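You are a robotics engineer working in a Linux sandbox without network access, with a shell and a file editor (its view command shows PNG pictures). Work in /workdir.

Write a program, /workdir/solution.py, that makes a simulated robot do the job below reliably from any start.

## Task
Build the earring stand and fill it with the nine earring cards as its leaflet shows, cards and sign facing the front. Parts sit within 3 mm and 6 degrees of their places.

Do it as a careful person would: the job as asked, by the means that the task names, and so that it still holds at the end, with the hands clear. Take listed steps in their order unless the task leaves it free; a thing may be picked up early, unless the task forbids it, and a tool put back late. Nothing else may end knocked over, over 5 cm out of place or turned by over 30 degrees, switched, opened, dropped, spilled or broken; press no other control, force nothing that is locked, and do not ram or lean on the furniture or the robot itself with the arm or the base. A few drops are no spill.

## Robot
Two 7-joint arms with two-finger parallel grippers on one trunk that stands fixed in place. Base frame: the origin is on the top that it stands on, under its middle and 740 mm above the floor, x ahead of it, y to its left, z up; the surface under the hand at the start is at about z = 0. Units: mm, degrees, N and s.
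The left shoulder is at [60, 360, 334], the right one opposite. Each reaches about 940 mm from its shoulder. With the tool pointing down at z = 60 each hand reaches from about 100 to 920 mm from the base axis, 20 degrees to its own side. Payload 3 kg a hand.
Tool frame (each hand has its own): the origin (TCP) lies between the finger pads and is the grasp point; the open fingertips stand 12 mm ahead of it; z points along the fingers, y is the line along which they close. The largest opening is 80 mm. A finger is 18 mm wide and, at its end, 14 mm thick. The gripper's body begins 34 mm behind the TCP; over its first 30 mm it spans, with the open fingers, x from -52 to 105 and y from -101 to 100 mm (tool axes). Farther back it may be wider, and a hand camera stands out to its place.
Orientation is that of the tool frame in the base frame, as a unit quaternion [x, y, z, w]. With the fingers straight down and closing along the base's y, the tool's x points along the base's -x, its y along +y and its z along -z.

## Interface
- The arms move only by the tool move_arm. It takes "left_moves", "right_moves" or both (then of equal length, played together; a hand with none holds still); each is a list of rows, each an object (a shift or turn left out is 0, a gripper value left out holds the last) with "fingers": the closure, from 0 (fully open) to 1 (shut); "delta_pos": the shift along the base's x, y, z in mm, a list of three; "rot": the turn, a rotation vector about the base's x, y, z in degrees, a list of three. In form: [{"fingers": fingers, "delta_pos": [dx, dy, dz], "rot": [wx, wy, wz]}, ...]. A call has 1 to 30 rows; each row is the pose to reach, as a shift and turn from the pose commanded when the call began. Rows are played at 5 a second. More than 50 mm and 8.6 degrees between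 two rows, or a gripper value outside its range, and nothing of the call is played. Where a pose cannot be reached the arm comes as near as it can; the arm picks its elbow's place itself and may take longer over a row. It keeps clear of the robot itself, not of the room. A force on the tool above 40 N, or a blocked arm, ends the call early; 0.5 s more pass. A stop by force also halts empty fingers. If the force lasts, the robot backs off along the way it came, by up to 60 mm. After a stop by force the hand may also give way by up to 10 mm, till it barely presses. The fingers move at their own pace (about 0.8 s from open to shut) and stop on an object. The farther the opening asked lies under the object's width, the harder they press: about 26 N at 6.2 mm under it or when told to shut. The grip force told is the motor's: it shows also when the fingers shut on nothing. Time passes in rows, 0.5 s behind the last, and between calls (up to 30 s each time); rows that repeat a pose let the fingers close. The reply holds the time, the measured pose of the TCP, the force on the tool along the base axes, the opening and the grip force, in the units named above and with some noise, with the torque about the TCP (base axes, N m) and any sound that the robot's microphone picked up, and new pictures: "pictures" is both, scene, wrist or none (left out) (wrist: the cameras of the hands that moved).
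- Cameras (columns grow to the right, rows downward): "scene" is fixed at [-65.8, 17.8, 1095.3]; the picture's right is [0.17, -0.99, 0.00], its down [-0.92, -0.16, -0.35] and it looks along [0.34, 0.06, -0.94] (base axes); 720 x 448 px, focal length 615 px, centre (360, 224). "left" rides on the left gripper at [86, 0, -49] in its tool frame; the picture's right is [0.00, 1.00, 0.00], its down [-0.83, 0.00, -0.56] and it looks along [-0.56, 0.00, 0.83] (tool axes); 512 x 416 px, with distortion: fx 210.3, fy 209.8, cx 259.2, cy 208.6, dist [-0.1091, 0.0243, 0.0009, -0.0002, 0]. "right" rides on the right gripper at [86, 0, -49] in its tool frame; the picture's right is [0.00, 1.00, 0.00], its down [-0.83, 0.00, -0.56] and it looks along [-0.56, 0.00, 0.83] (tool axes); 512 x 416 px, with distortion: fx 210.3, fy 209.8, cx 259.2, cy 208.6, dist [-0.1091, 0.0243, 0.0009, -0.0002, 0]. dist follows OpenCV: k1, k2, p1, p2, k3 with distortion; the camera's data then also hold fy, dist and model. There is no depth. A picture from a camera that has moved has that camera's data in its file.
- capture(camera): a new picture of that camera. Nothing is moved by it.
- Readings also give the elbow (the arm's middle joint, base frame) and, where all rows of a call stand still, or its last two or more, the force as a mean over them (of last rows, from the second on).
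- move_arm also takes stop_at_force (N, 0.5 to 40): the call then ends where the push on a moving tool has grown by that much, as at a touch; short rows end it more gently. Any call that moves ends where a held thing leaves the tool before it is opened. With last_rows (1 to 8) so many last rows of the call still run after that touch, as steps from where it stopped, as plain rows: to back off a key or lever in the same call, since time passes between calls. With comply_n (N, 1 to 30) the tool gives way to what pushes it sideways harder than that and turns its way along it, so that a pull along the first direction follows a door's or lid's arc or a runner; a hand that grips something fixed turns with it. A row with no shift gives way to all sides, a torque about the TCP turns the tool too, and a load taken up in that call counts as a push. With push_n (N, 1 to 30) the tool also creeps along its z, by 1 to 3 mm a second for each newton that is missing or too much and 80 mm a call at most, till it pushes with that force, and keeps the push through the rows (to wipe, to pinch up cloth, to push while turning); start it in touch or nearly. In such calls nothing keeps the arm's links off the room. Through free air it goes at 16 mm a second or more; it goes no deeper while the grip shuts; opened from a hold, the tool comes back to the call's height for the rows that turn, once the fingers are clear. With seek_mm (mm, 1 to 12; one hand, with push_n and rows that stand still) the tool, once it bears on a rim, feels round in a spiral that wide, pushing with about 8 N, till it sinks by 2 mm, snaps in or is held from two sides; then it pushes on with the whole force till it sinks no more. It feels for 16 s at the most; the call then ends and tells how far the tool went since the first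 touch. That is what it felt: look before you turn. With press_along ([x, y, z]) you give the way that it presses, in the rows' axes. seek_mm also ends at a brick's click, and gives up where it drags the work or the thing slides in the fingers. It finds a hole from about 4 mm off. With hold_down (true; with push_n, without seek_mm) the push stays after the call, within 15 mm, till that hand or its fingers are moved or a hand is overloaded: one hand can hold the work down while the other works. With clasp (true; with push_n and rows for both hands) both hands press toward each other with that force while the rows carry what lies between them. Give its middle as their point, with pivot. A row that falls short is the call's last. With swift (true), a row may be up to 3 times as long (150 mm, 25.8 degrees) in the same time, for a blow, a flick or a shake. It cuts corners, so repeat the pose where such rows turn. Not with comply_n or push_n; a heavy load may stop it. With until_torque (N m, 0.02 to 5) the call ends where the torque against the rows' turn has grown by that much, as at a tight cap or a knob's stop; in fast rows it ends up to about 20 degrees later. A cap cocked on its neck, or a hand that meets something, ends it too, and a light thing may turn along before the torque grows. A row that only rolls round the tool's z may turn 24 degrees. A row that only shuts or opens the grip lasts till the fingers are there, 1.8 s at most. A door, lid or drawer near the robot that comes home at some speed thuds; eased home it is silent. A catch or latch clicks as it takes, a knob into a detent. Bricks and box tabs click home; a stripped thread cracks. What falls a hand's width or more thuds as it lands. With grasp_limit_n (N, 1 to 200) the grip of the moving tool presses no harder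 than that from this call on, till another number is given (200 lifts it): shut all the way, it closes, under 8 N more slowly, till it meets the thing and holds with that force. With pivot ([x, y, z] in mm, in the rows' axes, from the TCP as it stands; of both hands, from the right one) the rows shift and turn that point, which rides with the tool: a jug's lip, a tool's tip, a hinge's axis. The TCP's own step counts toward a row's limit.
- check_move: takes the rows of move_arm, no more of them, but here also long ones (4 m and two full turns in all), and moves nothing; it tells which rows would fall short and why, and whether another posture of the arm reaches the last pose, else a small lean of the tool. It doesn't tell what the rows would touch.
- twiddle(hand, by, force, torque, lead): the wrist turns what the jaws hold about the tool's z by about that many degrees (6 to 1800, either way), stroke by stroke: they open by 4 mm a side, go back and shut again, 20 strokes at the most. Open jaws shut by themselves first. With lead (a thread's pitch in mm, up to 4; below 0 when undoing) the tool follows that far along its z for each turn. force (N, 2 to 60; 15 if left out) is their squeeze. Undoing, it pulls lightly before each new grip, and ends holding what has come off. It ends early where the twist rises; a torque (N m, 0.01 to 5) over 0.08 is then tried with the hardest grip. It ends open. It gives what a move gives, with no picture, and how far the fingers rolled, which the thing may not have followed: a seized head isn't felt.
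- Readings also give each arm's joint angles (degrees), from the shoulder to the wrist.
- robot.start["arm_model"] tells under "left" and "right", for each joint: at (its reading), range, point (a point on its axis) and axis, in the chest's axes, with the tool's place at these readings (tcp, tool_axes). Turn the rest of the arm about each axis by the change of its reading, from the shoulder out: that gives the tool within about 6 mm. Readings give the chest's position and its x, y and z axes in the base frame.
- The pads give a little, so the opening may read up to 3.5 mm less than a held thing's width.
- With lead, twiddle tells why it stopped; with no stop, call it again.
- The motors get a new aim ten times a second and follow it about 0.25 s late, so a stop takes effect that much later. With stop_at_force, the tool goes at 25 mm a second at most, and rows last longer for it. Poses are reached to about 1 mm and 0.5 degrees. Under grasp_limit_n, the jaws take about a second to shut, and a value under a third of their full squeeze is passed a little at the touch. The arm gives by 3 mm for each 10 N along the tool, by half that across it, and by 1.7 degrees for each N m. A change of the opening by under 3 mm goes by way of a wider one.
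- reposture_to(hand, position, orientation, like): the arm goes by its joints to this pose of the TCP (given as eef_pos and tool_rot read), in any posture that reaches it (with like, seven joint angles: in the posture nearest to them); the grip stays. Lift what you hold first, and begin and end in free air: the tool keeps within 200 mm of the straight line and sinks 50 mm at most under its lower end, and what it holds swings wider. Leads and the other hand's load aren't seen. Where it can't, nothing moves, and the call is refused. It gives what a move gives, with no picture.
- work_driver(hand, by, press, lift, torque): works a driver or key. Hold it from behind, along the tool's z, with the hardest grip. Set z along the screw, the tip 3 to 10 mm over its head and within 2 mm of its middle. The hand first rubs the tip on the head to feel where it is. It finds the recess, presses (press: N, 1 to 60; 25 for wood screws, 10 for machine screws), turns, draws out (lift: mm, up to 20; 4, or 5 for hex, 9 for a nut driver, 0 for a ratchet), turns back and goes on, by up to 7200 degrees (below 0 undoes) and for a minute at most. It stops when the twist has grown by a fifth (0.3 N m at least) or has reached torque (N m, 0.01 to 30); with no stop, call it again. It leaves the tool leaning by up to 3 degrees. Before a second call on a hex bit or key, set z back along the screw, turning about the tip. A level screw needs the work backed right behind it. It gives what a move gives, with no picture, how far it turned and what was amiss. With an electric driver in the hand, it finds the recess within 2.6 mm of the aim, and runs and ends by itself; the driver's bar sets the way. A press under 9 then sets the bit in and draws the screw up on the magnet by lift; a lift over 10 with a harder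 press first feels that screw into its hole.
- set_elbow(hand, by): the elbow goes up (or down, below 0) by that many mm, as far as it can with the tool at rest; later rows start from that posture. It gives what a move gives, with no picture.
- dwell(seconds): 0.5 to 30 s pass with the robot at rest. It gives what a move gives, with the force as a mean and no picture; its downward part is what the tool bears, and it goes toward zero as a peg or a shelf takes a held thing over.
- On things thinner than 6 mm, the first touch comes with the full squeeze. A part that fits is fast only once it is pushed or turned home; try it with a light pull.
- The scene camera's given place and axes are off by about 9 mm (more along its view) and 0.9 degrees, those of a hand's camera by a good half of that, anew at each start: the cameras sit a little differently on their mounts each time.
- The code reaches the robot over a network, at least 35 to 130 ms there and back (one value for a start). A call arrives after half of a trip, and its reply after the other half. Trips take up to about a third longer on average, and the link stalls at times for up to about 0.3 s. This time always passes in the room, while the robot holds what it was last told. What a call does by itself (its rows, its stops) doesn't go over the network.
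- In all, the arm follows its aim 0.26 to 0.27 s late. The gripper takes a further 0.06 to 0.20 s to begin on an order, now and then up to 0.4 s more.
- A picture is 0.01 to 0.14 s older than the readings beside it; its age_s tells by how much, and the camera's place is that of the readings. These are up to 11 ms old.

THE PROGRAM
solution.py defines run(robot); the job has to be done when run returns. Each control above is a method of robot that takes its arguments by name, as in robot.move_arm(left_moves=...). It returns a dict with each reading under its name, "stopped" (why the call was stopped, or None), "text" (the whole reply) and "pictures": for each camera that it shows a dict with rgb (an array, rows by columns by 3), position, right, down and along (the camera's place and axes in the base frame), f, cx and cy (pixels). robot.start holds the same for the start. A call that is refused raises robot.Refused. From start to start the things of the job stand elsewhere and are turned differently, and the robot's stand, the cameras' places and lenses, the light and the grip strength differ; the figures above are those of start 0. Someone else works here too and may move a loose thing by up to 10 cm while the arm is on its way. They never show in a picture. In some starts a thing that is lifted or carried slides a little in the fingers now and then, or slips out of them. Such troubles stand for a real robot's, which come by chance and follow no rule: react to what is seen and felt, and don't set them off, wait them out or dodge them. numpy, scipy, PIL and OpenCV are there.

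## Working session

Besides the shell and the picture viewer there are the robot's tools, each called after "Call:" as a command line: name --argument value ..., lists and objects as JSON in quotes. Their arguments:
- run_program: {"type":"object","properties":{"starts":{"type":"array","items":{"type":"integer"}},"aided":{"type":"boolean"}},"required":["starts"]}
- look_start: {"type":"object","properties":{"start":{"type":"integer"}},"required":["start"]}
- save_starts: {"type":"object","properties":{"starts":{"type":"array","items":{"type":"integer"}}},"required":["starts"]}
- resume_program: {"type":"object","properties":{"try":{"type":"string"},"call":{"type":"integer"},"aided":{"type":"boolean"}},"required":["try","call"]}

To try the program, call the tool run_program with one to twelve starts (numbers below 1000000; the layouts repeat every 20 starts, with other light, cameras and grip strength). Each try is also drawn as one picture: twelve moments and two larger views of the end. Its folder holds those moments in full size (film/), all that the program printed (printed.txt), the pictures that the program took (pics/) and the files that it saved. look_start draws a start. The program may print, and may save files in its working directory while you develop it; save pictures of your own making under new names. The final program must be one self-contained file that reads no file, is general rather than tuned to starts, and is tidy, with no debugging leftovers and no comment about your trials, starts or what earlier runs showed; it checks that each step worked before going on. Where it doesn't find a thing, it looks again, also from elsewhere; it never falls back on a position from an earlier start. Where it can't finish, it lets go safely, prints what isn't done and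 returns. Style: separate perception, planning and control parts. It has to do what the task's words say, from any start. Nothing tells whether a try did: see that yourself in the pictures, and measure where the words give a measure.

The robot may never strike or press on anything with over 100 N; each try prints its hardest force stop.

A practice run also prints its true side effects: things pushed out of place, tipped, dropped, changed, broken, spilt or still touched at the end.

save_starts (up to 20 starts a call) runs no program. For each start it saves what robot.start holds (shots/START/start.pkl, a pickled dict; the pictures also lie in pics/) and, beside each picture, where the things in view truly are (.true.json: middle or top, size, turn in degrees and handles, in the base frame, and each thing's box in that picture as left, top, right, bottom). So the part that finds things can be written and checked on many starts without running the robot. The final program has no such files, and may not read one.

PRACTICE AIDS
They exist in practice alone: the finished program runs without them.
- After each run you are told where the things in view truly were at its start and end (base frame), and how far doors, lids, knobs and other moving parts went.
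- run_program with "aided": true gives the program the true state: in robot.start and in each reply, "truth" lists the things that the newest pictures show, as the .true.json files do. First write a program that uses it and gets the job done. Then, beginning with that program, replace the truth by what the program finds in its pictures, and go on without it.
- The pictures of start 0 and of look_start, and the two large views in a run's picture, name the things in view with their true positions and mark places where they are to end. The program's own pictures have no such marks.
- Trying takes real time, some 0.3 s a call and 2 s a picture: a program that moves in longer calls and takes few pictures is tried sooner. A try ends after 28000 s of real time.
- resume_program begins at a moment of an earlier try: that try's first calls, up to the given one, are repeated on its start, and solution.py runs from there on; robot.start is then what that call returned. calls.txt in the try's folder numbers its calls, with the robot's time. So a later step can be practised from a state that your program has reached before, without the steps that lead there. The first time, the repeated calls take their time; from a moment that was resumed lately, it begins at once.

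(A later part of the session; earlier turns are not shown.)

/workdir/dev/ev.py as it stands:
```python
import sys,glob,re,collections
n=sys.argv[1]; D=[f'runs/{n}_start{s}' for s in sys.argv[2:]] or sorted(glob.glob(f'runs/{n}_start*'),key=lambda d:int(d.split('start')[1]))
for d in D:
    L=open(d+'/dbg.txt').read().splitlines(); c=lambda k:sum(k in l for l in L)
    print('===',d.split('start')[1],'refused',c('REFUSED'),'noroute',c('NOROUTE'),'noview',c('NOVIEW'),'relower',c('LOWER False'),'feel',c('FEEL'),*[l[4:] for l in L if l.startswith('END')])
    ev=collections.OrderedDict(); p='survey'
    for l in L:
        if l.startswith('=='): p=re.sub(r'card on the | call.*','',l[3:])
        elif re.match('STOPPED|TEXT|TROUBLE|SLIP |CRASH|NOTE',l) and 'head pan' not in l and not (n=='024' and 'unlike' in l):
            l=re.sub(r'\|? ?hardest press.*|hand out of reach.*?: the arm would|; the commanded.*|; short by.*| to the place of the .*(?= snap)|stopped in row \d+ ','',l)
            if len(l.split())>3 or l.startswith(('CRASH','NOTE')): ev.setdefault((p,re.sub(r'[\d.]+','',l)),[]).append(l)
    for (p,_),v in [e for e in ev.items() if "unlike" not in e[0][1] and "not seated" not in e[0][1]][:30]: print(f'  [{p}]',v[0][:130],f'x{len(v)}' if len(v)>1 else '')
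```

Call:
run_program --starts '[146,149,151,154,156,157,158,160,161,174,175,182]'

```text
start 146: the program ran to its end; ended at 1603 s after 952 calls; force stops 0; side effects: none; picture: runs/048_start146/film.png
truly, at the start (base frame, mm): stepped cheek middle [299.0, -186.0, 66.0], turned -59.0 degrees; sign post middle [385.0, -135.0, 112.0], turned -59.0 degrees; stepped cheek middle [322.0, -224.0, 66.0], turned -59.0 degrees; sign post middle [407.0, -173.0, 112.0], turned -59.0 degrees; slotted rail middle [338.0, -410.0, 10.0], turned 179.0 degrees; slotted rail middle [494.0, -202.0, 10.0], turned 103.0 degrees; slotted rail middle [267.0, -341.0, 10.0], turned -9.0 degrees; earring sign middle [456.0, 217.0, 18.0], turned -91.0 degrees; pink drop earring card middle [298.0, 301.0, 38.0], turned -86.0 degrees; daisy earring card middle [294.0, 360.0, 38.0], turned -86.0 degrees; pink drop earring card middle [343.0, 304.0, 38.0], turned -86.0 degrees; daisy earring card middle [339.0, 363.0, 38.0], turned -86.0 degrees; yellow hoop earring card middle [302.0, 242.0, 38.0], turned -86.0 degrees; daisy earring card middle [384.0, 366.0, 38.0], turned -86.0 degrees; yellow hoop earring card middle [347.0, 245.0, 38.0], turned -86.0 degrees; pink drop earring card middle [388.0, 307.0, 38.0], turned -86.0 degrees
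truly, at the end (base frame, mm): stepped cheek middle [322.0, -67.0, 66.0], turned -90.0 degrees; sign post middle [400.0, -30.0, 112.0], turned -60.0 degrees; stepped cheek middle [322.0, 127.0, 66.0], turned -90.0 degrees; sign post middle [400.0, 90.0, 112.0], turned -60.0 degrees; slotted rail middle [368.0, 30.0, 123.0], turned -90.0 degrees; slotted rail middle [321.0, 30.0, 89.0], turned 90.0 degrees; slotted rail middle [275.0, 31.0, 55.0], turned 90.0 degrees; earring sign middle [400.0, 29.0, 216.0], turned -90.0 degrees; pink drop earring card middle [270.0, -28.0, 87.0], turned -90.0 degrees; daisy earring card middle [317.0, 89.0, 121.0], turned -90.0 degrees; pink drop earring card middle [270.0, 90.0, 87.0], turned -90.0 degrees; daisy earring card middle [317.0, -29.0, 121.0], turned -90.0 degrees; yellow hoop earring card middle [317.0, 30.0, 121.0], turned -90.0 degrees; daisy earring card middle [270.0, 31.0, 87.0], turned -90.0 degrees; yellow hoop earring card middle [364.0, -30.0, 155.0], turned -90.0 degrees; pink drop earring card middle [364.0, 29.0, 155.0], turned -90.0 degrees
The stand is built and filled.

start 149: the program ran to its end; ended at 1491 s after 871 calls; force stops 0; side effects: none; picture: runs/048_start149/film.png
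truly, at the start (base frame, mm): stepped cheek middle [301.0, -247.0, 66.0], turned -91.0 degrees; sign post middle [401.0, -248.0, 112.0], turned -91.0 degrees; stepped cheek middle [300.0, -291.0, 66.0], turned -91.0 degrees; sign post middle [400.0, -292.0, 112.0], turned -91.0 degrees; slotted rail middle [295.0, -345.0, 10.0], turned -6.0 degrees; slotted rail middle [355.0, -396.0, 10.0], turned 0.0 degrees; slotted rail middle [326.0, -478.0, 10.0], turned -23.0 degrees; earring sign middle [433.0, 207.0, 18.0], turned 115.0 degrees; pink drop earring card middle [196.0, 205.0, 38.0], turned -97.0 degrees; daisy earring card middle [203.0, 263.0, 38.0], turned -97.0 degrees; pink drop earring card middle [240.0, 199.0, 38.0], turned -97.0 degrees; daisy earring card middle [247.0, 258.0, 38.0], turned -97.0 degrees; yellow hoop earring card middle [189.0, 146.0, 38.0], turned -97.0 degrees; daisy earring card middle [292.0, 253.0, 38.0], turned -97.0 degrees; yellow hoop earring card middle [234.0, 141.0, 38.0], turned -97.0 degrees; pink drop earring card middle [285.0, 194.0, 38.0], turned -97.0 degrees
truly, at the end (base frame, mm): stepped cheek middle [322.0, 27.0, 66.0], turned -90.0 degrees; sign post middle [400.0, -130.0, 112.0], turned -90.0 degrees; stepped cheek middle [322.0, -167.0, 66.0], turned -90.0 degrees; sign post middle [400.0, -10.0, 112.0], turned -120.0 degrees; slotted rail middle [322.0, -70.0, 89.0], turned 90.0 degrees; slotted rail middle [369.0, -70.0, 123.0], turned 90.0 degrees; slotted rail middle [274.0, -69.0, 55.0], turned 90.0 degrees; earring sign middle [399.0, -69.0, 216.0], turned -90.0 degrees; pink drop earring card middle [364.0, -70.0, 155.0], turned -90.0 degrees; daisy earring card middle [317.0, -129.0, 121.0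], turned -90.0 degrees; pink drop earring card middle [270.0, -128.0, 87.0], turned -90.0 degrees; daisy earring card middle [317.0, -12.0, 121.0], turned -90.0 degrees; yellow hoop earring card middle [317.0, -69.0, 121.0], turned -90.0 degrees; daisy earring card middle [270.0, -69.0, 87.0], turned -90.0 degrees; yellow hoop earring card middle [364.0, -129.0, 155.0], turned -90.0 degrees; pink drop earring card middle [270.0, -10.0, 87.0], turned -90.0 degrees
The stand is built and filled.

start 151: the program ran to its end; ended at 1920 s after 1139 calls; force stops 0; side effects: none; picture: runs/048_start151/film.png
truly, at the start (base frame, mm): stepped cheek middle [188.0, -125.0, 66.0], turned -81.0 degrees; sign post middle [287.0, -109.0, 112.0], turned -81.0 degrees; stepped cheek middle [195.0, -168.0, 66.0], turned -81.0 degrees; sign post middle [294.0, -153.0, 112.0], turned -81.0 degrees; slotted rail middle [540.0, 16.0, 10.0], turned 65.0 degrees; slotted rail middle [494.0, -152.0, 10.0], turned 175.0 degrees; slotted rail middle [443.0, -222.0, 10.0], turned 1.0 degrees; earring sign middle [410.0, 325.0, 18.0], turned -90.0 degrees; pink drop earring card middle [248.0, 371.0, 38.0], turned -105.0 degrees; daisy earring card middle [264.0, 428.0, 38.0], turned -105.0 degrees; pink drop earring card middle [292.0, 359.0, 38.0], turned -105.0 degrees; daisy earring card middle [307.0, 416.0, 38.0], turned -105.0 degrees; yellow hoop earring card middle [233.0, 314.0, 38.0], turned -105.0 degrees; daisy earring card middle [351.0, 404.0, 38.0], turned -105.0 degrees; yellow hoop earring card middle [276.0, 303.0, 38.0], turned -105.0 degrees; pink drop earring card middle [335.0, 348.0, 38.0], turned -105.0 degrees
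truly, at the end (base frame, mm): stepped cheek middle [272.0, -17.0, 66.0], turned -90.0 degrees; sign post middle [350.0, 140.0, 112.0], turned -60.0 degrees; stepped cheek middle [272.0, 177.0, 66.0], turned -90.0 degrees; sign post middle [350.0, 20.0, 112.0], turned -60.0 degrees; slotted rail middle [224.0, 80.0, 55.0], turned 90.0 degrees; slotted rail middle [272.0, 80.0, 89.0], turned 90.0 degrees; slotted rail middle [319.0, 80.0, 123.0], turned -90.0 degrees; earring sign middle [349.0, 80.0, 216.0], turned -90.0 degrees; pink drop earring card middle [314.0, 80.0, 155.0], turned -90.0 degrees; daisy earring card middle [267.0, 138.0, 121.0], turned -90.0 degrees; pink drop earring card middle [220.0, 138.0, 87.0], turned -90.0 degrees; daisy earring card middle [267.0, 21.0, 121.0], turned -90.0 degrees; yellow hoop earring card middle [267.0, 80.0, 121.0], turned -90.0 degrees; daisy earring card middle [220.0, 79.0, 87.0], turned -90.0 degrees; yellow hoop earring card middle [314.0, 21.0, 155.0], turned -90.0 degrees; pink drop earring card middle [220.0, 20.0, 87.0], turned -90.0 degrees
left card on the middle rail: the daisy card slipped out of the fingers
left card on the bottom rail: the drop card slipped out of the fingers
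The stand is built and filled.

start 154: the program ran to its end; ended at 2072 s after 1239 calls; force stops 0; side effects: none; picture: runs/048_start154/film.png
truly, at the start (base frame, mm): stepped cheek middle [203.0, 172.0, 66.0], turned -96.0 degrees; sign post middle [303.0, 162.0, 112.0], turned -96.0 degrees; stepped cheek middle [198.0, 129.0, 66.0], turned -96.0 degrees; sign post middle [298.0, 118.0, 112.0], turned -96.0 degrees; slotted rail middle [354.0, 71.0, 10.0], turned 0.0 degrees; slotted rail middle [336.0, -8.0, 10.0], turned -9.0 degrees; slotted rail middle [243.0, -116.0, 10.0], turned 1.0 degrees; earring sign middle [402.0, 629.0, 18.0], turned -96.0 degrees; pink drop earring card middle [230.0, 559.0, 38.0], turned -81.0 degrees; daisy earring card middle [221.0, 617.0, 38.0], turned -81.0 degrees; pink drop earring card middle [274.0, 566.0, 38.0], turned -81.0 degrees; daisy earring card middle [265.0, 624.0, 38.0], turned -81.0 degrees; yellow hoop earring card middle [239.0, 500.0, 38.0], turned -81.0 degrees; daisy earring card middle [310.0, 631.0, 38.0], turned -81.0 degrees; yellow hoop earring card middle [283.0, 507.0, 38.0], turned -81.0 degrees; pink drop earring card middle [319.0, 572.0, 38.0], turned -81.0 degrees
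truly, at the end (base frame, mm): stepped cheek middle [322.0, 233.0, 66.0], turned -90.0 degrees; sign post middle [400.0, 270.0, 112.0], turned -60.0 degrees; stepped cheek middle [321.0, 427.0, 66.0], turned -90.0 degrees; sign post middle [400.0, 390.0, 112.0], turned -60.0 degrees; slotted rail middle [321.0, 330.0, 89.0], turned 90.0 degrees; slotted rail middle [274.0, 330.0, 55.0], turned 90.0 degrees; slotted rail middle [369.0, 330.0, 123.0], turned -90.0 degrees; earring sign middle [400.0, 330.0, 216.0], turned -90.0 degrees; pink drop earring card middle [269.0, 389.0, 87.0], turned -90.0 degrees; daisy earring card middle [316.0, 389.0, 121.0], turned -90.0 degrees; pink drop earring card middle [270.0, 270.0, 87.0], turned -90.0 degrees; daisy earring card middle [269.0, 330.0, 87.0], turned -90.0 degrees; yellow hoop earring card middle [364.0, 389.0, 155.0], turned -90.0 degrees; daisy earring card middle [317.0, 270.0, 121.0], turned -90.0 degrees; yellow hoop earring card middle [317.0, 330.0, 121.0], turned -90.0 degrees; pink drop earring card middle [364.0, 330.0, 155.0], turned -90.0 degrees
left card on the bottom rail: the right arm was stopped on its way
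left card on the bottom rail: the right arm was stopped on its way
The stand is built and filled.

start 156: the program ran to its end; ended at 1583 s after 913 calls; force stops 0; side effects: none; picture: runs/048_start156/film.png
truly, at the start (base frame, mm): stepped cheek middle [319.0, -128.0, 66.0], turned -96.0 degrees; sign post middle [418.0, -138.0, 112.0], turned -96.0 degrees; stepped cheek middle [314.0, -172.0, 66.0], turned -96.0 degrees; sign post middle [414.0, -182.0, 112.0], turned -96.0 degrees; slotted rail middle [316.0, -253.0, 10.0], turned -177.0 degrees; slotted rail middle [409.0, -300.0, 10.0], turned -3.0 degrees; slotted rail middle [381.0, -367.0, 10.0], turned -13.0 degrees; earring sign middle [428.0, 306.0, 18.0], turned 104.0 degrees; pink drop earring card middle [250.0, 325.0, 38.0], turned -99.0 degrees; daisy earring card middle [259.0, 383.0, 38.0], turned -99.0 degrees; pink drop earring card middle [294.0, 318.0, 38.0], turned -99.0 degrees; daisy earring card middle [304.0, 376.0, 38.0], turned -99.0 degrees; yellow hoop earring card middle [240.0, 267.0, 38.0], turned -99.0 degrees; daisy earring card middle [348.0, 369.0, 38.0], turned -99.0 degrees; yellow hoop earring card middle [285.0, 260.0, 38.0], turned -99.0 degrees; pink drop earring card middle [339.0, 311.0, 38.0], turned -99.0 degrees
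truly, at the end (base frame, mm): stepped cheek middle [322.0, -67.0, 66.0], turned -90.0 degrees; sign post middle [400.0, 90.0, 112.0], turned -90.0 degrees; stepped cheek middle [322.0, 127.0, 66.0], turned -90.0 degrees; sign post middle [400.0, -30.0, 112.0], turned -90.0 degrees; slotted rail middle [321.0, 30.0, 89.0], turned -90.0 degrees; slotted rail middle [274.0, 30.0, 55.0], turned 90.0 degrees; slotted rail middle [368.0, 30.0, 123.0], turned 90.0 degrees; earring sign middle [400.0, 30.0, 216.0], turned -90.0 degrees; pink drop earring card middle [364.0, 30.0, 155.0], turned -90.0 degrees; daisy earring card middle [317.0, 89.0, 121.0], turned -90.0 degrees; pink drop earring card middle [270.0, 88.0, 87.0], turned -90.0 degrees; daisy earring card middle [317.0, -30.0, 121.0], turned -90.0 degrees; yellow hoop earring card middle [364.0, 90.0, 155.0], turned -90.0 degrees; daisy earring card middle [270.0, 30.0, 87.0], turned -90.0 degrees; yellow hoop earring card middle [364.0, -28.0, 155.0], turned -90.0 degrees; pink drop earring card middle [270.0, -29.0, 87.0], turned -90.0 degrees
The stand is built and filled.

start 157: the program ran to its end; ended at 1598 s after 910 calls; force stops 0; side effects: none; picture: runs/048_start157/film.png
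truly, at the start (base frame, mm): stepped cheek middle [348.0, -144.0, 66.0], turned -79.0 degrees; sign post middle [446.0, -124.0, 112.0], turned -79.0 degrees; stepped cheek middle [357.0, -187.0, 66.0], turned -79.0 degrees; sign post middle [455.0, -167.0, 112.0], turned -79.0 degrees; slotted rail middle [355.0, -247.0, 10.0], turned 0.0 degrees; slotted rail middle [355.0, -296.0, 10.0], turned 0.0 degrees; slotted rail middle [359.0, -385.0, 10.0], turned -163.0 degrees; earring sign middle [441.0, 305.0, 18.0], turned -90.0 degrees; pink drop earring card middle [237.0, 328.0, 38.0], turned -112.0 degrees; daisy earring card middle [260.0, 383.0, 38.0], turned -112.0 degrees; pink drop earring card middle [279.0, 311.0, 38.0], turned -112.0 degrees; daisy earring card middle [301.0, 366.0, 38.0], turned -112.0 degrees; yellow hoop earring card middle [215.0, 273.0, 38.0], turned -112.0 degrees; daisy earring card middle [343.0, 348.0, 38.0], turned -112.0 degrees; yellow hoop earring card middle [257.0, 256.0, 38.0], turned -112.0 degrees; pink drop earring card middle [321.0, 294.0, 38.0], turned -112.0 degrees
truly, at the end (base frame, mm): stepped cheek middle [322.0, -67.0, 66.0], turned -90.0 degrees; sign post middle [400.0, 90.0, 112.0], turned -60.0 degrees; stepped cheek middle [322.0, 127.0, 66.0], turned -90.0 degrees; sign post middle [400.0, -30.0, 112.0], turned -90.0 degrees; slotted rail middle [321.0, 30.0, 89.0], turned 90.0 degrees; slotted rail middle [275.0, 30.0, 55.0], turned -90.0 degrees; slotted rail middle [368.0, 30.0, 123.0], turned -90.0 degrees; earring sign middle [400.0, 30.0, 216.0], turned -90.0 degrees; pink drop earring card middle [270.0, 89.0, 87.0], turned -90.0 degrees; daisy earring card middle [317.0, 89.0, 121.0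], turned -90.0 degrees; pink drop earring card middle [364.0, 30.0, 155.0], turned -90.0 degrees; daisy earring card middle [270.0, 30.0, 87.0], turned -90.0 degrees; yellow hoop earring card middle [364.0, 89.0, 155.0], turned -90.0 degrees; daisy earring card middle [317.0, -29.0, 121.0], turned -90.0 degrees; yellow hoop earring card middle [364.0, -29.0, 155.0], turned -90.0 degrees; pink drop earring card middle [270.0, -28.0, 87.0], turned -90.0 degrees
The stand is built and filled.

start 158: the program ran to its end; ended at 1679 s after 1005 calls; force stops 0; side effects: none; picture: runs/048_start158/film.png
truly, at the start (base frame, mm): stepped cheek middle [234.0, -182.0, 66.0], turned -87.0 degrees; sign post middle [334.0, -177.0, 112.0], turned -87.0 degrees; stepped cheek middle [236.0, -225.0, 66.0], turned -87.0 degrees; sign post middle [336.0, -221.0, 112.0], turned -87.0 degrees; slotted rail middle [394.0, -286.0, 10.0], turned -6.0 degrees; slotted rail middle [364.0, -343.0, 10.0], turned 4.0 degrees; slotted rail middle [348.0, -434.0, 10.0], turned -6.0 degrees; earring sign middle [445.0, 191.0, 18.0], turned -95.0 degrees; pink drop earring card middle [197.0, 245.0, 38.0], turned -75.0 degrees; daisy earring card middle [181.0, 302.0, 38.0], turned -75.0 degrees; pink drop earring card middle [240.0, 257.0, 38.0], turned -75.0 degrees; daisy earring card middle [225.0, 314.0, 38.0], turned -75.0 degrees; yellow hoop earring card middle [212.0, 188.0, 38.0], turned -75.0 degrees; daisy earring card middle [268.0, 325.0, 38.0], turned -75.0 degrees; yellow hoop earring card middle [256.0, 200.0, 38.0], turned -75.0 degrees; pink drop earring card middle [284.0, 268.0, 38.0], turned -75.0 degrees
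truly, at the end (base frame, mm): stepped cheek middle [322.0, -117.0, 66.0], turned -90.0 degrees; sign post middle [400.0, 40.0, 112.0], turned -59.0 degrees; stepped cheek middle [322.0, 77.0, 66.0], turned -90.0 degrees; sign post middle [400.0, -80.0, 112.0], turned -90.0 degrees; slotted rail middle [368.0, -19.0, 123.0], turned 90.0 degrees; slotted rail middle [274.0, -20.0, 55.0], turned 90.0 degrees; slotted rail middle [322.0, -20.0, 89.0], turned 90.0 degrees; earring sign middle [399.0, -20.0, 216.0], turned -90.0 degrees; pink drop earring card middle [364.0, -19.0, 155.0], turned -90.0 degrees; daisy earring card middle [270.0, -19.0, 87.0], turned -90.0 degrees; pink drop earring card middle [270.0, -78.0, 87.0], turned -90.0 degrees; daisy earring card middle [317.0, -80.0, 121.0], turned -90.0 degrees; yellow hoop earring card middle [364.0, 40.0, 155.0], turned -90.0 degrees; daisy earring card middle [317.0, 39.0, 121.0], turned -90.0 degrees; yellow hoop earring card middle [317.0, -20.0, 121.0], turned -90.0 degrees; pink drop earring card middle [270.0, 40.0, 87.0], turned -90.0 degrees
The stand is built and filled.

start 160: the program ran to its end; ended at 1555 s after 922 calls; force stops 0; side effects: none; picture: runs/048_start160/film.png
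truly, at the start (base frame, mm): stepped cheek middle [282.0, -97.0, 66.0], turned -85.0 degrees; sign post middle [381.0, -88.0, 112.0], turned -85.0 degrees; stepped cheek middle [285.0, -141.0, 66.0], turned -85.0 degrees; sign post middle [385.0, -132.0, 112.0], turned -85.0 degrees; slotted rail middle [346.0, -209.0, 10.0], turned -1.0 degrees; slotted rail middle [391.0, -254.0, 10.0], turned 2.0 degrees; slotted rail middle [287.0, -339.0, 10.0], turned 11.0 degrees; earring sign middle [428.0, 361.0, 18.0], turned -107.0 degrees; pink drop earring card middle [235.0, 308.0, 38.0], turned -87.0 degrees; daisy earring card middle [231.0, 367.0, 38.0], turned -87.0 degrees; pink drop earring card middle [280.0, 311.0, 38.0], turned -87.0 degrees; daisy earring card middle [276.0, 370.0, 38.0], turned -87.0 degrees; yellow hoop earring card middle [238.0, 249.0, 38.0], turned -87.0 degrees; daisy earring card middle [321.0, 372.0, 38.0], turned -87.0 degrees; yellow hoop earring card middle [283.0, 252.0, 38.0], turned -87.0 degrees; pink drop earring card middle [324.0, 313.0, 38.0], turned -87.0 degrees
truly, at the end (base frame, mm): stepped cheek middle [322.0, -17.0, 66.0], turned -90.0 degrees; sign post middle [400.0, 20.0, 112.0], turned -60.0 degrees; stepped cheek middle [322.0, 177.0, 66.0], turned -90.0 degrees; sign post middle [400.0, 140.0, 112.0], turned -59.0 degrees; slotted rail middle [368.0, 80.0, 123.0], turned 90.0 degrees; slotted rail middle [321.0, 80.0, 89.0], turned 90.0 degrees; slotted rail middle [275.0, 80.0, 55.0], turned -90.0 degrees; earring sign middle [401.0, 81.0, 216.0], turned -90.0 degrees; pink drop earring card middle [364.0, 80.0, 155.0], turned -90.0 degrees; daisy earring card middle [317.0, 139.0, 121.0], turned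 -90.0 degrees; pink drop earring card middle [270.0, 21.0, 87.0], turned -90.0 degrees; daisy earring card middle [317.0, 21.0, 121.0], turned -90.0 degrees; yellow hoop earring card middle [364.0, 139.0, 155.0], turned -90.0 degrees; daisy earring card middle [270.0, 80.0, 87.0], turned -90.0 degrees; yellow hoop earring card middle [364.0, 21.0, 155.0], turned -90.0 degrees; pink drop earring card middle [270.0, 139.0, 87.0], turned -90.0 degrees
top rail: the left arm was stopped on its way
The stand is built and filled.

start 161: the program ran to its end; ended at 1843 s after 1089 calls; force stops 0; side effects: none; picture: runs/048_start161/film.png
truly, at the start (base frame, mm): stepped cheek middle [324.0, -238.0, 66.0], turned -100.0 degrees; sign post middle [422.0, -255.0, 112.0], turned -100.0 degrees; stepped cheek middle [316.0, -281.0, 66.0], turned -100.0 degrees; sign post middle [415.0, -298.0, 112.0], turned -100.0 degrees; slotted rail middle [381.0, -353.0, 10.0], turned 2.0 degrees; slotted rail middle [375.0, -408.0, 10.0], turned -9.0 degrees; slotted rail middle [319.0, -500.0, 10.0], turned -6.0 degrees; earring sign middle [420.0, 164.0, 18.0], turned 113.0 degrees; pink drop earring card middle [220.0, 181.0, 38.0], turned -92.0 degrees; daisy earring card middle [222.0, 240.0, 38.0], turned -92.0 degrees; pink drop earring card middle [265.0, 179.0, 38.0], turned -92.0 degrees; daisy earring card middle [267.0, 238.0, 38.0], turned -92.0 degrees; yellow hoop earring card middle [218.0, 122.0, 38.0], turned -92.0 degrees; daisy earring card middle [312.0, 237.0, 38.0], turned -92.0 degrees; yellow hoop earring card middle [263.0, 120.0, 38.0], turned -92.0 degrees; pink drop earring card middle [310.0, 178.0, 38.0], turned -92.0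 degrees
truly, at the end (base frame, mm): stepped cheek middle [322.0, 27.0, 66.0], turned -90.0 degrees; sign post middle [400.0, -10.0, 112.0], turned -120.0 degrees; stepped cheek middle [322.0, -167.0, 66.0], turned -90.0 degrees; sign post middle [400.0, -130.0, 112.0], turned -90.0 degrees; slotted rail middle [369.0, -71.0, 123.0], turned 90.0 degrees; slotted rail middle [274.0, -70.0, 55.0], turned 90.0 degrees; slotted rail middle [321.0, -71.0, 89.0], turned 90.0 degrees; earring sign middle [401.0, -70.0, 216.0], turned -90.0 degrees; pink drop earring card middle [270.0, -128.0, 87.0], turned -90.0 degrees; daisy earring card middle [317.0, -129.0, 121.0], turned -90.0 degrees; pink drop earring card middle [270.0, -10.0, 87.0], turned -90.0 degrees; daisy earring card middle [270.0, -69.0, 87.0], turned -90.0 degrees; yellow hoop earring card middle [317.0, -70.0, 121.0], turned -90.0 degrees; daisy earring card middle [317.0, -12.0, 121.0], turned -90.0 degrees; yellow hoop earring card middle [364.0, -11.0, 155.0], turned -90.0 degrees; pink drop earring card middle [364.0, -70.0, 155.0], turned -90.0 degrees
bottom rail: the rail slipped out of the fingers
The stand is built and filled.

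start 174: the program ran to its end; ended at 2083 s after 1215 calls; force stops 0; side effects: none; picture: runs/048_start174/film.png
truly, at the start (base frame, mm): stepped cheek middle [203.0, 172.0, 66.0], turned -96.0 degrees; sign post middle [303.0, 162.0, 112.0], turned -96.0 degrees; stepped cheek middle [198.0, 128.0, 66.0], turned -96.0 degrees; sign post middle [298.0, 118.0, 112.0], turned -96.0 degrees; slotted rail middle [354.0, 70.0, 10.0], turned 0.0 degrees; slotted rail middle [336.0, -8.0, 10.0], turned -9.0 degrees; slotted rail middle [243.0, -116.0, 10.0], turned 1.0 degrees; earring sign middle [403.0, 629.0, 18.0], turned -96.0 degrees; pink drop earring card middle [230.0, 559.0, 38.0], turned -81.0 degrees; daisy earring card middle [221.0, 617.0, 38.0], turned -81.0 degrees; pink drop earring card middle [275.0, 565.0, 38.0], turned -81.0 degrees; daisy earring card middle [266.0, 624.0, 38.0], turned -81.0 degrees; yellow hoop earring card middle [239.0, 500.0, 38.0], turned -81.0 degrees; daisy earring card middle [310.0, 631.0, 38.0], turned -81.0 degrees; yellow hoop earring card middle [284.0, 507.0, 38.0], turned -81.0 degrees; pink drop earring card middle [319.0, 572.0, 38.0], turned -81.0 degrees
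truly, at the end (base frame, mm): stepped cheek middle [322.0, 233.0, 66.0], turned -90.0 degrees; sign post middle [400.0, 270.0, 112.0], turned -60.0 degrees; stepped cheek middle [322.0, 427.0, 66.0], turned -90.0 degrees; sign post middle [400.0, 390.0, 112.0], turned -60.0 degrees; slotted rail middle [321.0, 330.0, 89.0], turned 90.0 degrees; slotted rail middle [274.0, 330.0, 55.0], turned 90.0 degrees; slotted rail middle [368.0, 330.0, 123.0], turned -90.0 degrees; earring sign middle [401.0, 330.0, 216.0], turned -90.0 degrees; pink drop earring card middle [270.0, 271.0, 87.0], turned -90.0 degrees; daisy earring card middle [317.0, 389.0, 121.0], turned -90.0 degrees; pink drop earring card middle [364.0, 331.0, 155.0], turned -90.0 degrees; daisy earring card middle [270.0, 330.0, 87.0], turned -90.0 degrees; yellow hoop earring card middle [364.0, 389.0, 155.0], turned -90.0 degrees; daisy earring card middle [317.0, 270.0, 121.0], turned -90.0 degrees; yellow hoop earring card middle [317.0, 330.0, 121.0], turned -90.0 degrees; pink drop earring card middle [270.0, 388.0, 87.0], turned -90.0 degrees
The stand is built and filled.

start 175: the program ran to its end; ended at 1896 s after 1089 calls; force stops 0; side effects: none; picture: runs/048_start175/film.png
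truly, at the start (base frame, mm): stepped cheek middle [212.0, 137.0, 66.0], turned -102.0 degrees; sign post middle [310.0, 116.0, 112.0], turned -102.0 degrees; stepped cheek middle [203.0, 94.0, 66.0], turned -102.0 degrees; sign post middle [301.0, 73.0, 112.0], turned -102.0 degrees; slotted rail middle [351.0, 8.0, 10.0], turned 2.0 degrees; slotted rail middle [546.0, 127.0, 10.0], turned 101.0 degrees; slotted rail middle [384.0, -98.0, 10.0], turned 172.0 degrees; earring sign middle [424.0, 542.0, 18.0], turned 59.0 degrees; pink drop earring card middle [227.0, 599.0, 38.0], turned -82.0 degrees; daisy earring card middle [219.0, 657.0, 38.0], turned -82.0 degrees; pink drop earring card middle [272.0, 605.0, 38.0], turned -82.0 degrees; daisy earring card middle [263.0, 663.0, 38.0], turned -82.0 degrees; yellow hoop earring card middle [236.0, 540.0, 38.0], turned -82.0 degrees; daisy earring card middle [308.0, 670.0, 38.0], turned -82.0 degrees; yellow hoop earring card middle [280.0, 547.0, 38.0], turned -82.0 degrees; pink drop earring card middle [316.0, 612.0, 38.0], turned -82.0 degrees
truly, at the end (base frame, mm): stepped cheek middle [321.0, 233.0, 66.0], turned -90.0 degrees; sign post middle [400.0, 390.0, 112.0], turned -60.0 degrees; stepped cheek middle [321.0, 427.0, 66.0], turned -90.0 degrees; sign post middle [400.0, 270.0, 112.0], turned -59.0 degrees; slotted rail middle [368.0, 330.0, 123.0], turned -90.0 degrees; slotted rail middle [321.0, 330.0, 89.0], turned -90.0 degrees; slotted rail middle [274.0, 330.0, 55.0], turned -90.0 degrees; earring sign middle [400.0, 330.0, 216.0], turned -90.0 degrees; pink drop earring card middle [269.0, 388.0, 87.0], turned -90.0 degrees; daisy earring card middle [316.0, 388.0, 121.0], turned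 -90.0 degrees; pink drop earring card middle [270.0, 271.0, 87.0], turned -90.0 degrees; daisy earring card middle [269.0, 330.0, 87.0], turned -90.0 degrees; yellow hoop earring card middle [316.0, 329.0, 121.0], turned -90.0 degrees; daisy earring card middle [316.0, 270.0, 121.0], turned -90.0 degrees; yellow hoop earring card middle [363.0, 389.0, 155.0], turned -90.0 degrees; pink drop earring card middle [363.0, 330.0, 155.0], turned -90.0 degrees
The stand is built and filled.

start 182: the program ran to its end; ended at 2040 s after 1227 calls; force stops 0; side effects: none; picture: runs/048_start182/film.png
truly, at the start (base frame, mm): stepped cheek middle [219.0, 250.0, 66.0], turned -86.0 degrees; sign post middle [319.0, 256.0, 112.0], turned -86.0 degrees; stepped cheek middle [222.0, 206.0, 66.0], turned -86.0 degrees; sign post middle [322.0, 212.0, 112.0], turned -86.0 degrees; slotted rail middle [370.0, 156.0, 10.0], turned 0.0 degrees; slotted rail middle [607.0, 181.0, 10.0], turned -20.0 degrees; slotted rail middle [317.0, 16.0, 10.0], turned -13.0 degrees; earring sign middle [381.0, 717.0, 18.0], turned -98.0 degrees; pink drop earring card middle [179.0, 690.0, 38.0], turned -76.0 degrees; daisy earring card middle [165.0, 747.0, 38.0], turned -76.0 degrees; pink drop earring card middle [223.0, 701.0, 38.0], turned -76.0 degrees; daisy earring card middle [209.0, 758.0, 38.0], turned -76.0 degrees; yellow hoop earring card middle [194.0, 633.0, 38.0], turned -76.0 degrees; daisy earring card middle [253.0, 769.0, 38.0], turned -76.0 degrees; yellow hoop earring card middle [237.0, 643.0, 38.0], turned -76.0 degrees; pink drop earring card middle [267.0, 711.0, 38.0], turned -76.0 degrees
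truly, at the end (base frame, mm): stepped cheek middle [322.0, 333.0, 66.0], turned -90.0 degrees; sign post middle [400.0, 370.0, 112.0], turned -59.0 degrees; stepped cheek middle [321.0, 527.0, 66.0], turned -90.0 degrees; sign post middle [400.0, 490.0, 112.0], turned -30.0 degrees; slotted rail middle [274.0, 430.0, 55.0], turned -90.0 degrees; slotted rail middle [321.0, 430.0, 89.0], turned 90.0 degrees; slotted rail middle [368.0, 430.0, 123.0], turned 90.0 degrees; earring sign middle [401.0, 431.0, 216.0], turned -90.0 degrees; pink drop earring card middle [270.0, 371.0, 87.0], turned -90.0 degrees; daisy earring card middle [316.0, 489.0, 121.0], turned -90.0 degrees; pink drop earring card middle [269.0, 488.0, 87.0], turned -90.0 degrees; daisy earring card middle [270.0, 429.0, 87.0], turned -90.0 degrees; yellow hoop earring card middle [317.0, 429.0, 121.0], turned -90.0 degrees; daisy earring card middle [317.0, 372.0, 121.0], turned -90.0 degrees; yellow hoop earring card middle [364.0, 371.0, 155.0], turned -90.0 degrees; pink drop earring card middle [364.0, 430.0, 155.0], turned -90.0 degrees
The stand is built and filled.
```

```bash
cd /workdir; python3 dev/ev.py 048 146 149 151 154 156 157 158 160 161 174 175 182 | cut -c1-210 | head -90
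```

```text
=== 146 refused 0 noroute 0 noview 0 relower 1 feel 4 cpu 203 s, 118 views, 952 calls, t 1603
  [middle rail] NOTE examine right call 223 t 387 snap 13 
=== 149 refused 0 noroute 0 noview 0 relower 0 feel 0 cpu 212 s, 114 views, 871 calls, t 1491
  [survey] NOTE flipped sign [16, 17] [-0.02 -0.8 -0.59 0.19] open 
=== 151 refused 0 noroute 0 noview 5 relower 0 feel 4 cpu 274 s, 143 views, 1139 calls, t 1920
  [right cheek] NOTE examine right call 118 t 188 snap 3 
  [middle middle rail] NOTE find_fallen hoop card [270.8 80.11 120.9 ] call 558 t 940 snap 34 
  [middle middle rail] NOTE found hoop card [269.9 79.9 121.3] x [0.99 -0. 0.11] z [-0.11 0. 0.99] call 596 t 996 snap 35 
  [left middle rail] STOPPED 609 move_arm (right hand): the held thing left the tool 
  [left middle rail] TROUBLE in fetch the daisy card slipped out of the fingers snap 38 
  [left middle rail] NOTE find_fallen daisy card [267.62 426.15 33. ] call 609 t 1036 snap 39 
  [left middle rail] NOTE found daisy card [264.3 427.9 39.1] x [0.96 -0.26 0.11] z [-0.11 0.03 0.99] call 654 t 1104 snap 40 
  [left middle rail] NOTE examine left call 667 t 1128 snap 42 
  [left bottom rail] STOPPED 786 move_arm (right hand): the held thing left the tool 
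  [left bottom rail] TROUBLE in fetch the drop card slipped out of the fingers snap 50 
  [left bottom rail] NOTE find_fallen drop card [294.52 358.29 33. ] call 786 t 1328 snap 51 
  [left bottom rail] NOTE found drop card [293.6 358.7 38.4] x [0.96 -0.27 0.01] z [-0.01 0. 1. ] call 836 t 1406 snap 52 
  [left bottom rail] NOTE examine right call 851 t 1437 snap 54 
=== 154 refused 0 noroute 3 noview 3 relower 0 feel 0 cpu 312 s, 144 views, 1239 calls, t 2072
  [left bottom rail] STOPPED 825 reposture_to stopped (left hand): the arm was blocked (arm near the other arm) x2
  [left bottom rail] TROUBLE in deliver the right arm was stopped on its way snap 52 x2
  [left bottom rail] NOTE look_over call 826 t 1435 snap 53 x2
  [left bottom rail] NOTE examine left call 850 t 1469 snap 54 
  [left bottom rail] NOTE examine right call 935 t 1591 snap 59 
=== 156 refused 0 noroute 2 noview 2 relower 0 feel 1 cpu 234 s, 115 views, 913 calls, t 1583
  [survey] NOTE flipped sign [16, 17] [0.02 -0.61 -0.36 0.27]  
  [bottom rail] NOTE find_moved rail [302.08 -376.35 9.5 ] call 181 t 312 snap 10 
  [bottom rail] NOTE found rail [302. -375.8 9.5] 77 
=== 157 refused 1 noroute 0 noview 1 relower 0 feel 1 cpu 228 s, 112 views, 910 calls, t 1598
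=== 158 refused 1 noroute 0 noview 1 relower 0 feel 1 cpu 215 s, 116 views, 1005 calls, t 1679
=== 160 refused 1 noroute 0 noview 0 relower 0 feel 0 cpu 231 s, 118 views, 922 calls, t 1555
  [top rail] STOPPED 281 reposture_to stopped (left hand): the arm was blocked 
  [top rail] TEXT 281 reposture_to the left forearm leant on something, up to 27 N 
  [top rail] TROUBLE in deliver the left arm was stopped on its way snap 16 
  [top rail] NOTE look_over call 282 t 447 snap 17 
  [top rail] NOTE examine left call 298 t 465 snap 18 
=== 161 refused 0 noroute 0 noview 0 relower 0 feel 0 cpu 213 s, 144 views, 1089 calls, t 1843
  [survey] NOTE find_moved sign [419.91 163.51 18. ] call 84 t 129 snap 0 
  [survey] NOTE found sign [420.7 163.7 18. ] 23 
  [survey] NOTE flipped sign [16, 19, 20] [-0.03 -1.11 -0.95 0.13] open 
  [bottom rail] STOPPED 192 reposture_to stopped (right hand): the held thing left the tool 
  [bottom rail] TROUBLE in deliver the rail slipped out of the fingers snap 11 
  [bottom rail] NOTE find_fallen rail [337.47 -146.51 10.09] call 192 t 325 snap 12 
  [bottom rail] NOTE found rail [388.7 -397.4 9. ] x [0. -0.01 -1. ] z [0.02 -1. 0.01] call 246 t 416 snap 13 
  [bottom rail] NOTE examine left call 284 t 488 snap 16 
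  [middle rail] NOTE find_moved rail [379.86 -345.29 9.5 ] call 337 t 566 snap 20 
  [middle rail] NOTE found rail [380.3 -345.6 9.5] -86 
  [right top rail] NOTE examine right call 533 t 893 snap 36 
  [right middle rail] NOTE examine right call 622 t 1055 snap 42 
=== 174 refused 1 noroute 9 noview 3 relower 2 feel 3 cpu 367 s, 142 views, 1215 calls, t 2083
  [right top rail] NOTE straighten right card on the top rail right cost 0.4 call 739 t 1300 snap 52 
  [right bottom rail] NOTE examine right call 967 t 1668 snap 62 
=== 175 refused 0 noroute 14 noview 5 relower 0 feel 1 cpu 397 s, 129 views, 1089 calls, t 1896
  [survey] NOTE flipped sign [22] [-0.04 -0.37 -0.32 0. ] open 
=== 182 refused 1 noroute 1 noview 3 relower 6 feel 6 cpu 269 s, 146 views, 1227 calls, t 2040
  [bottom rail] NOTE find_moved rail [376.95 -6.35 9.5 ] call 298 t 482 snap 12 
  [bottom rail] NOTE found rail [377.6 -5.9 9.5] 77 
  [middle middle rail] NOTE examine left call 739 t 1237 snap 43 
```

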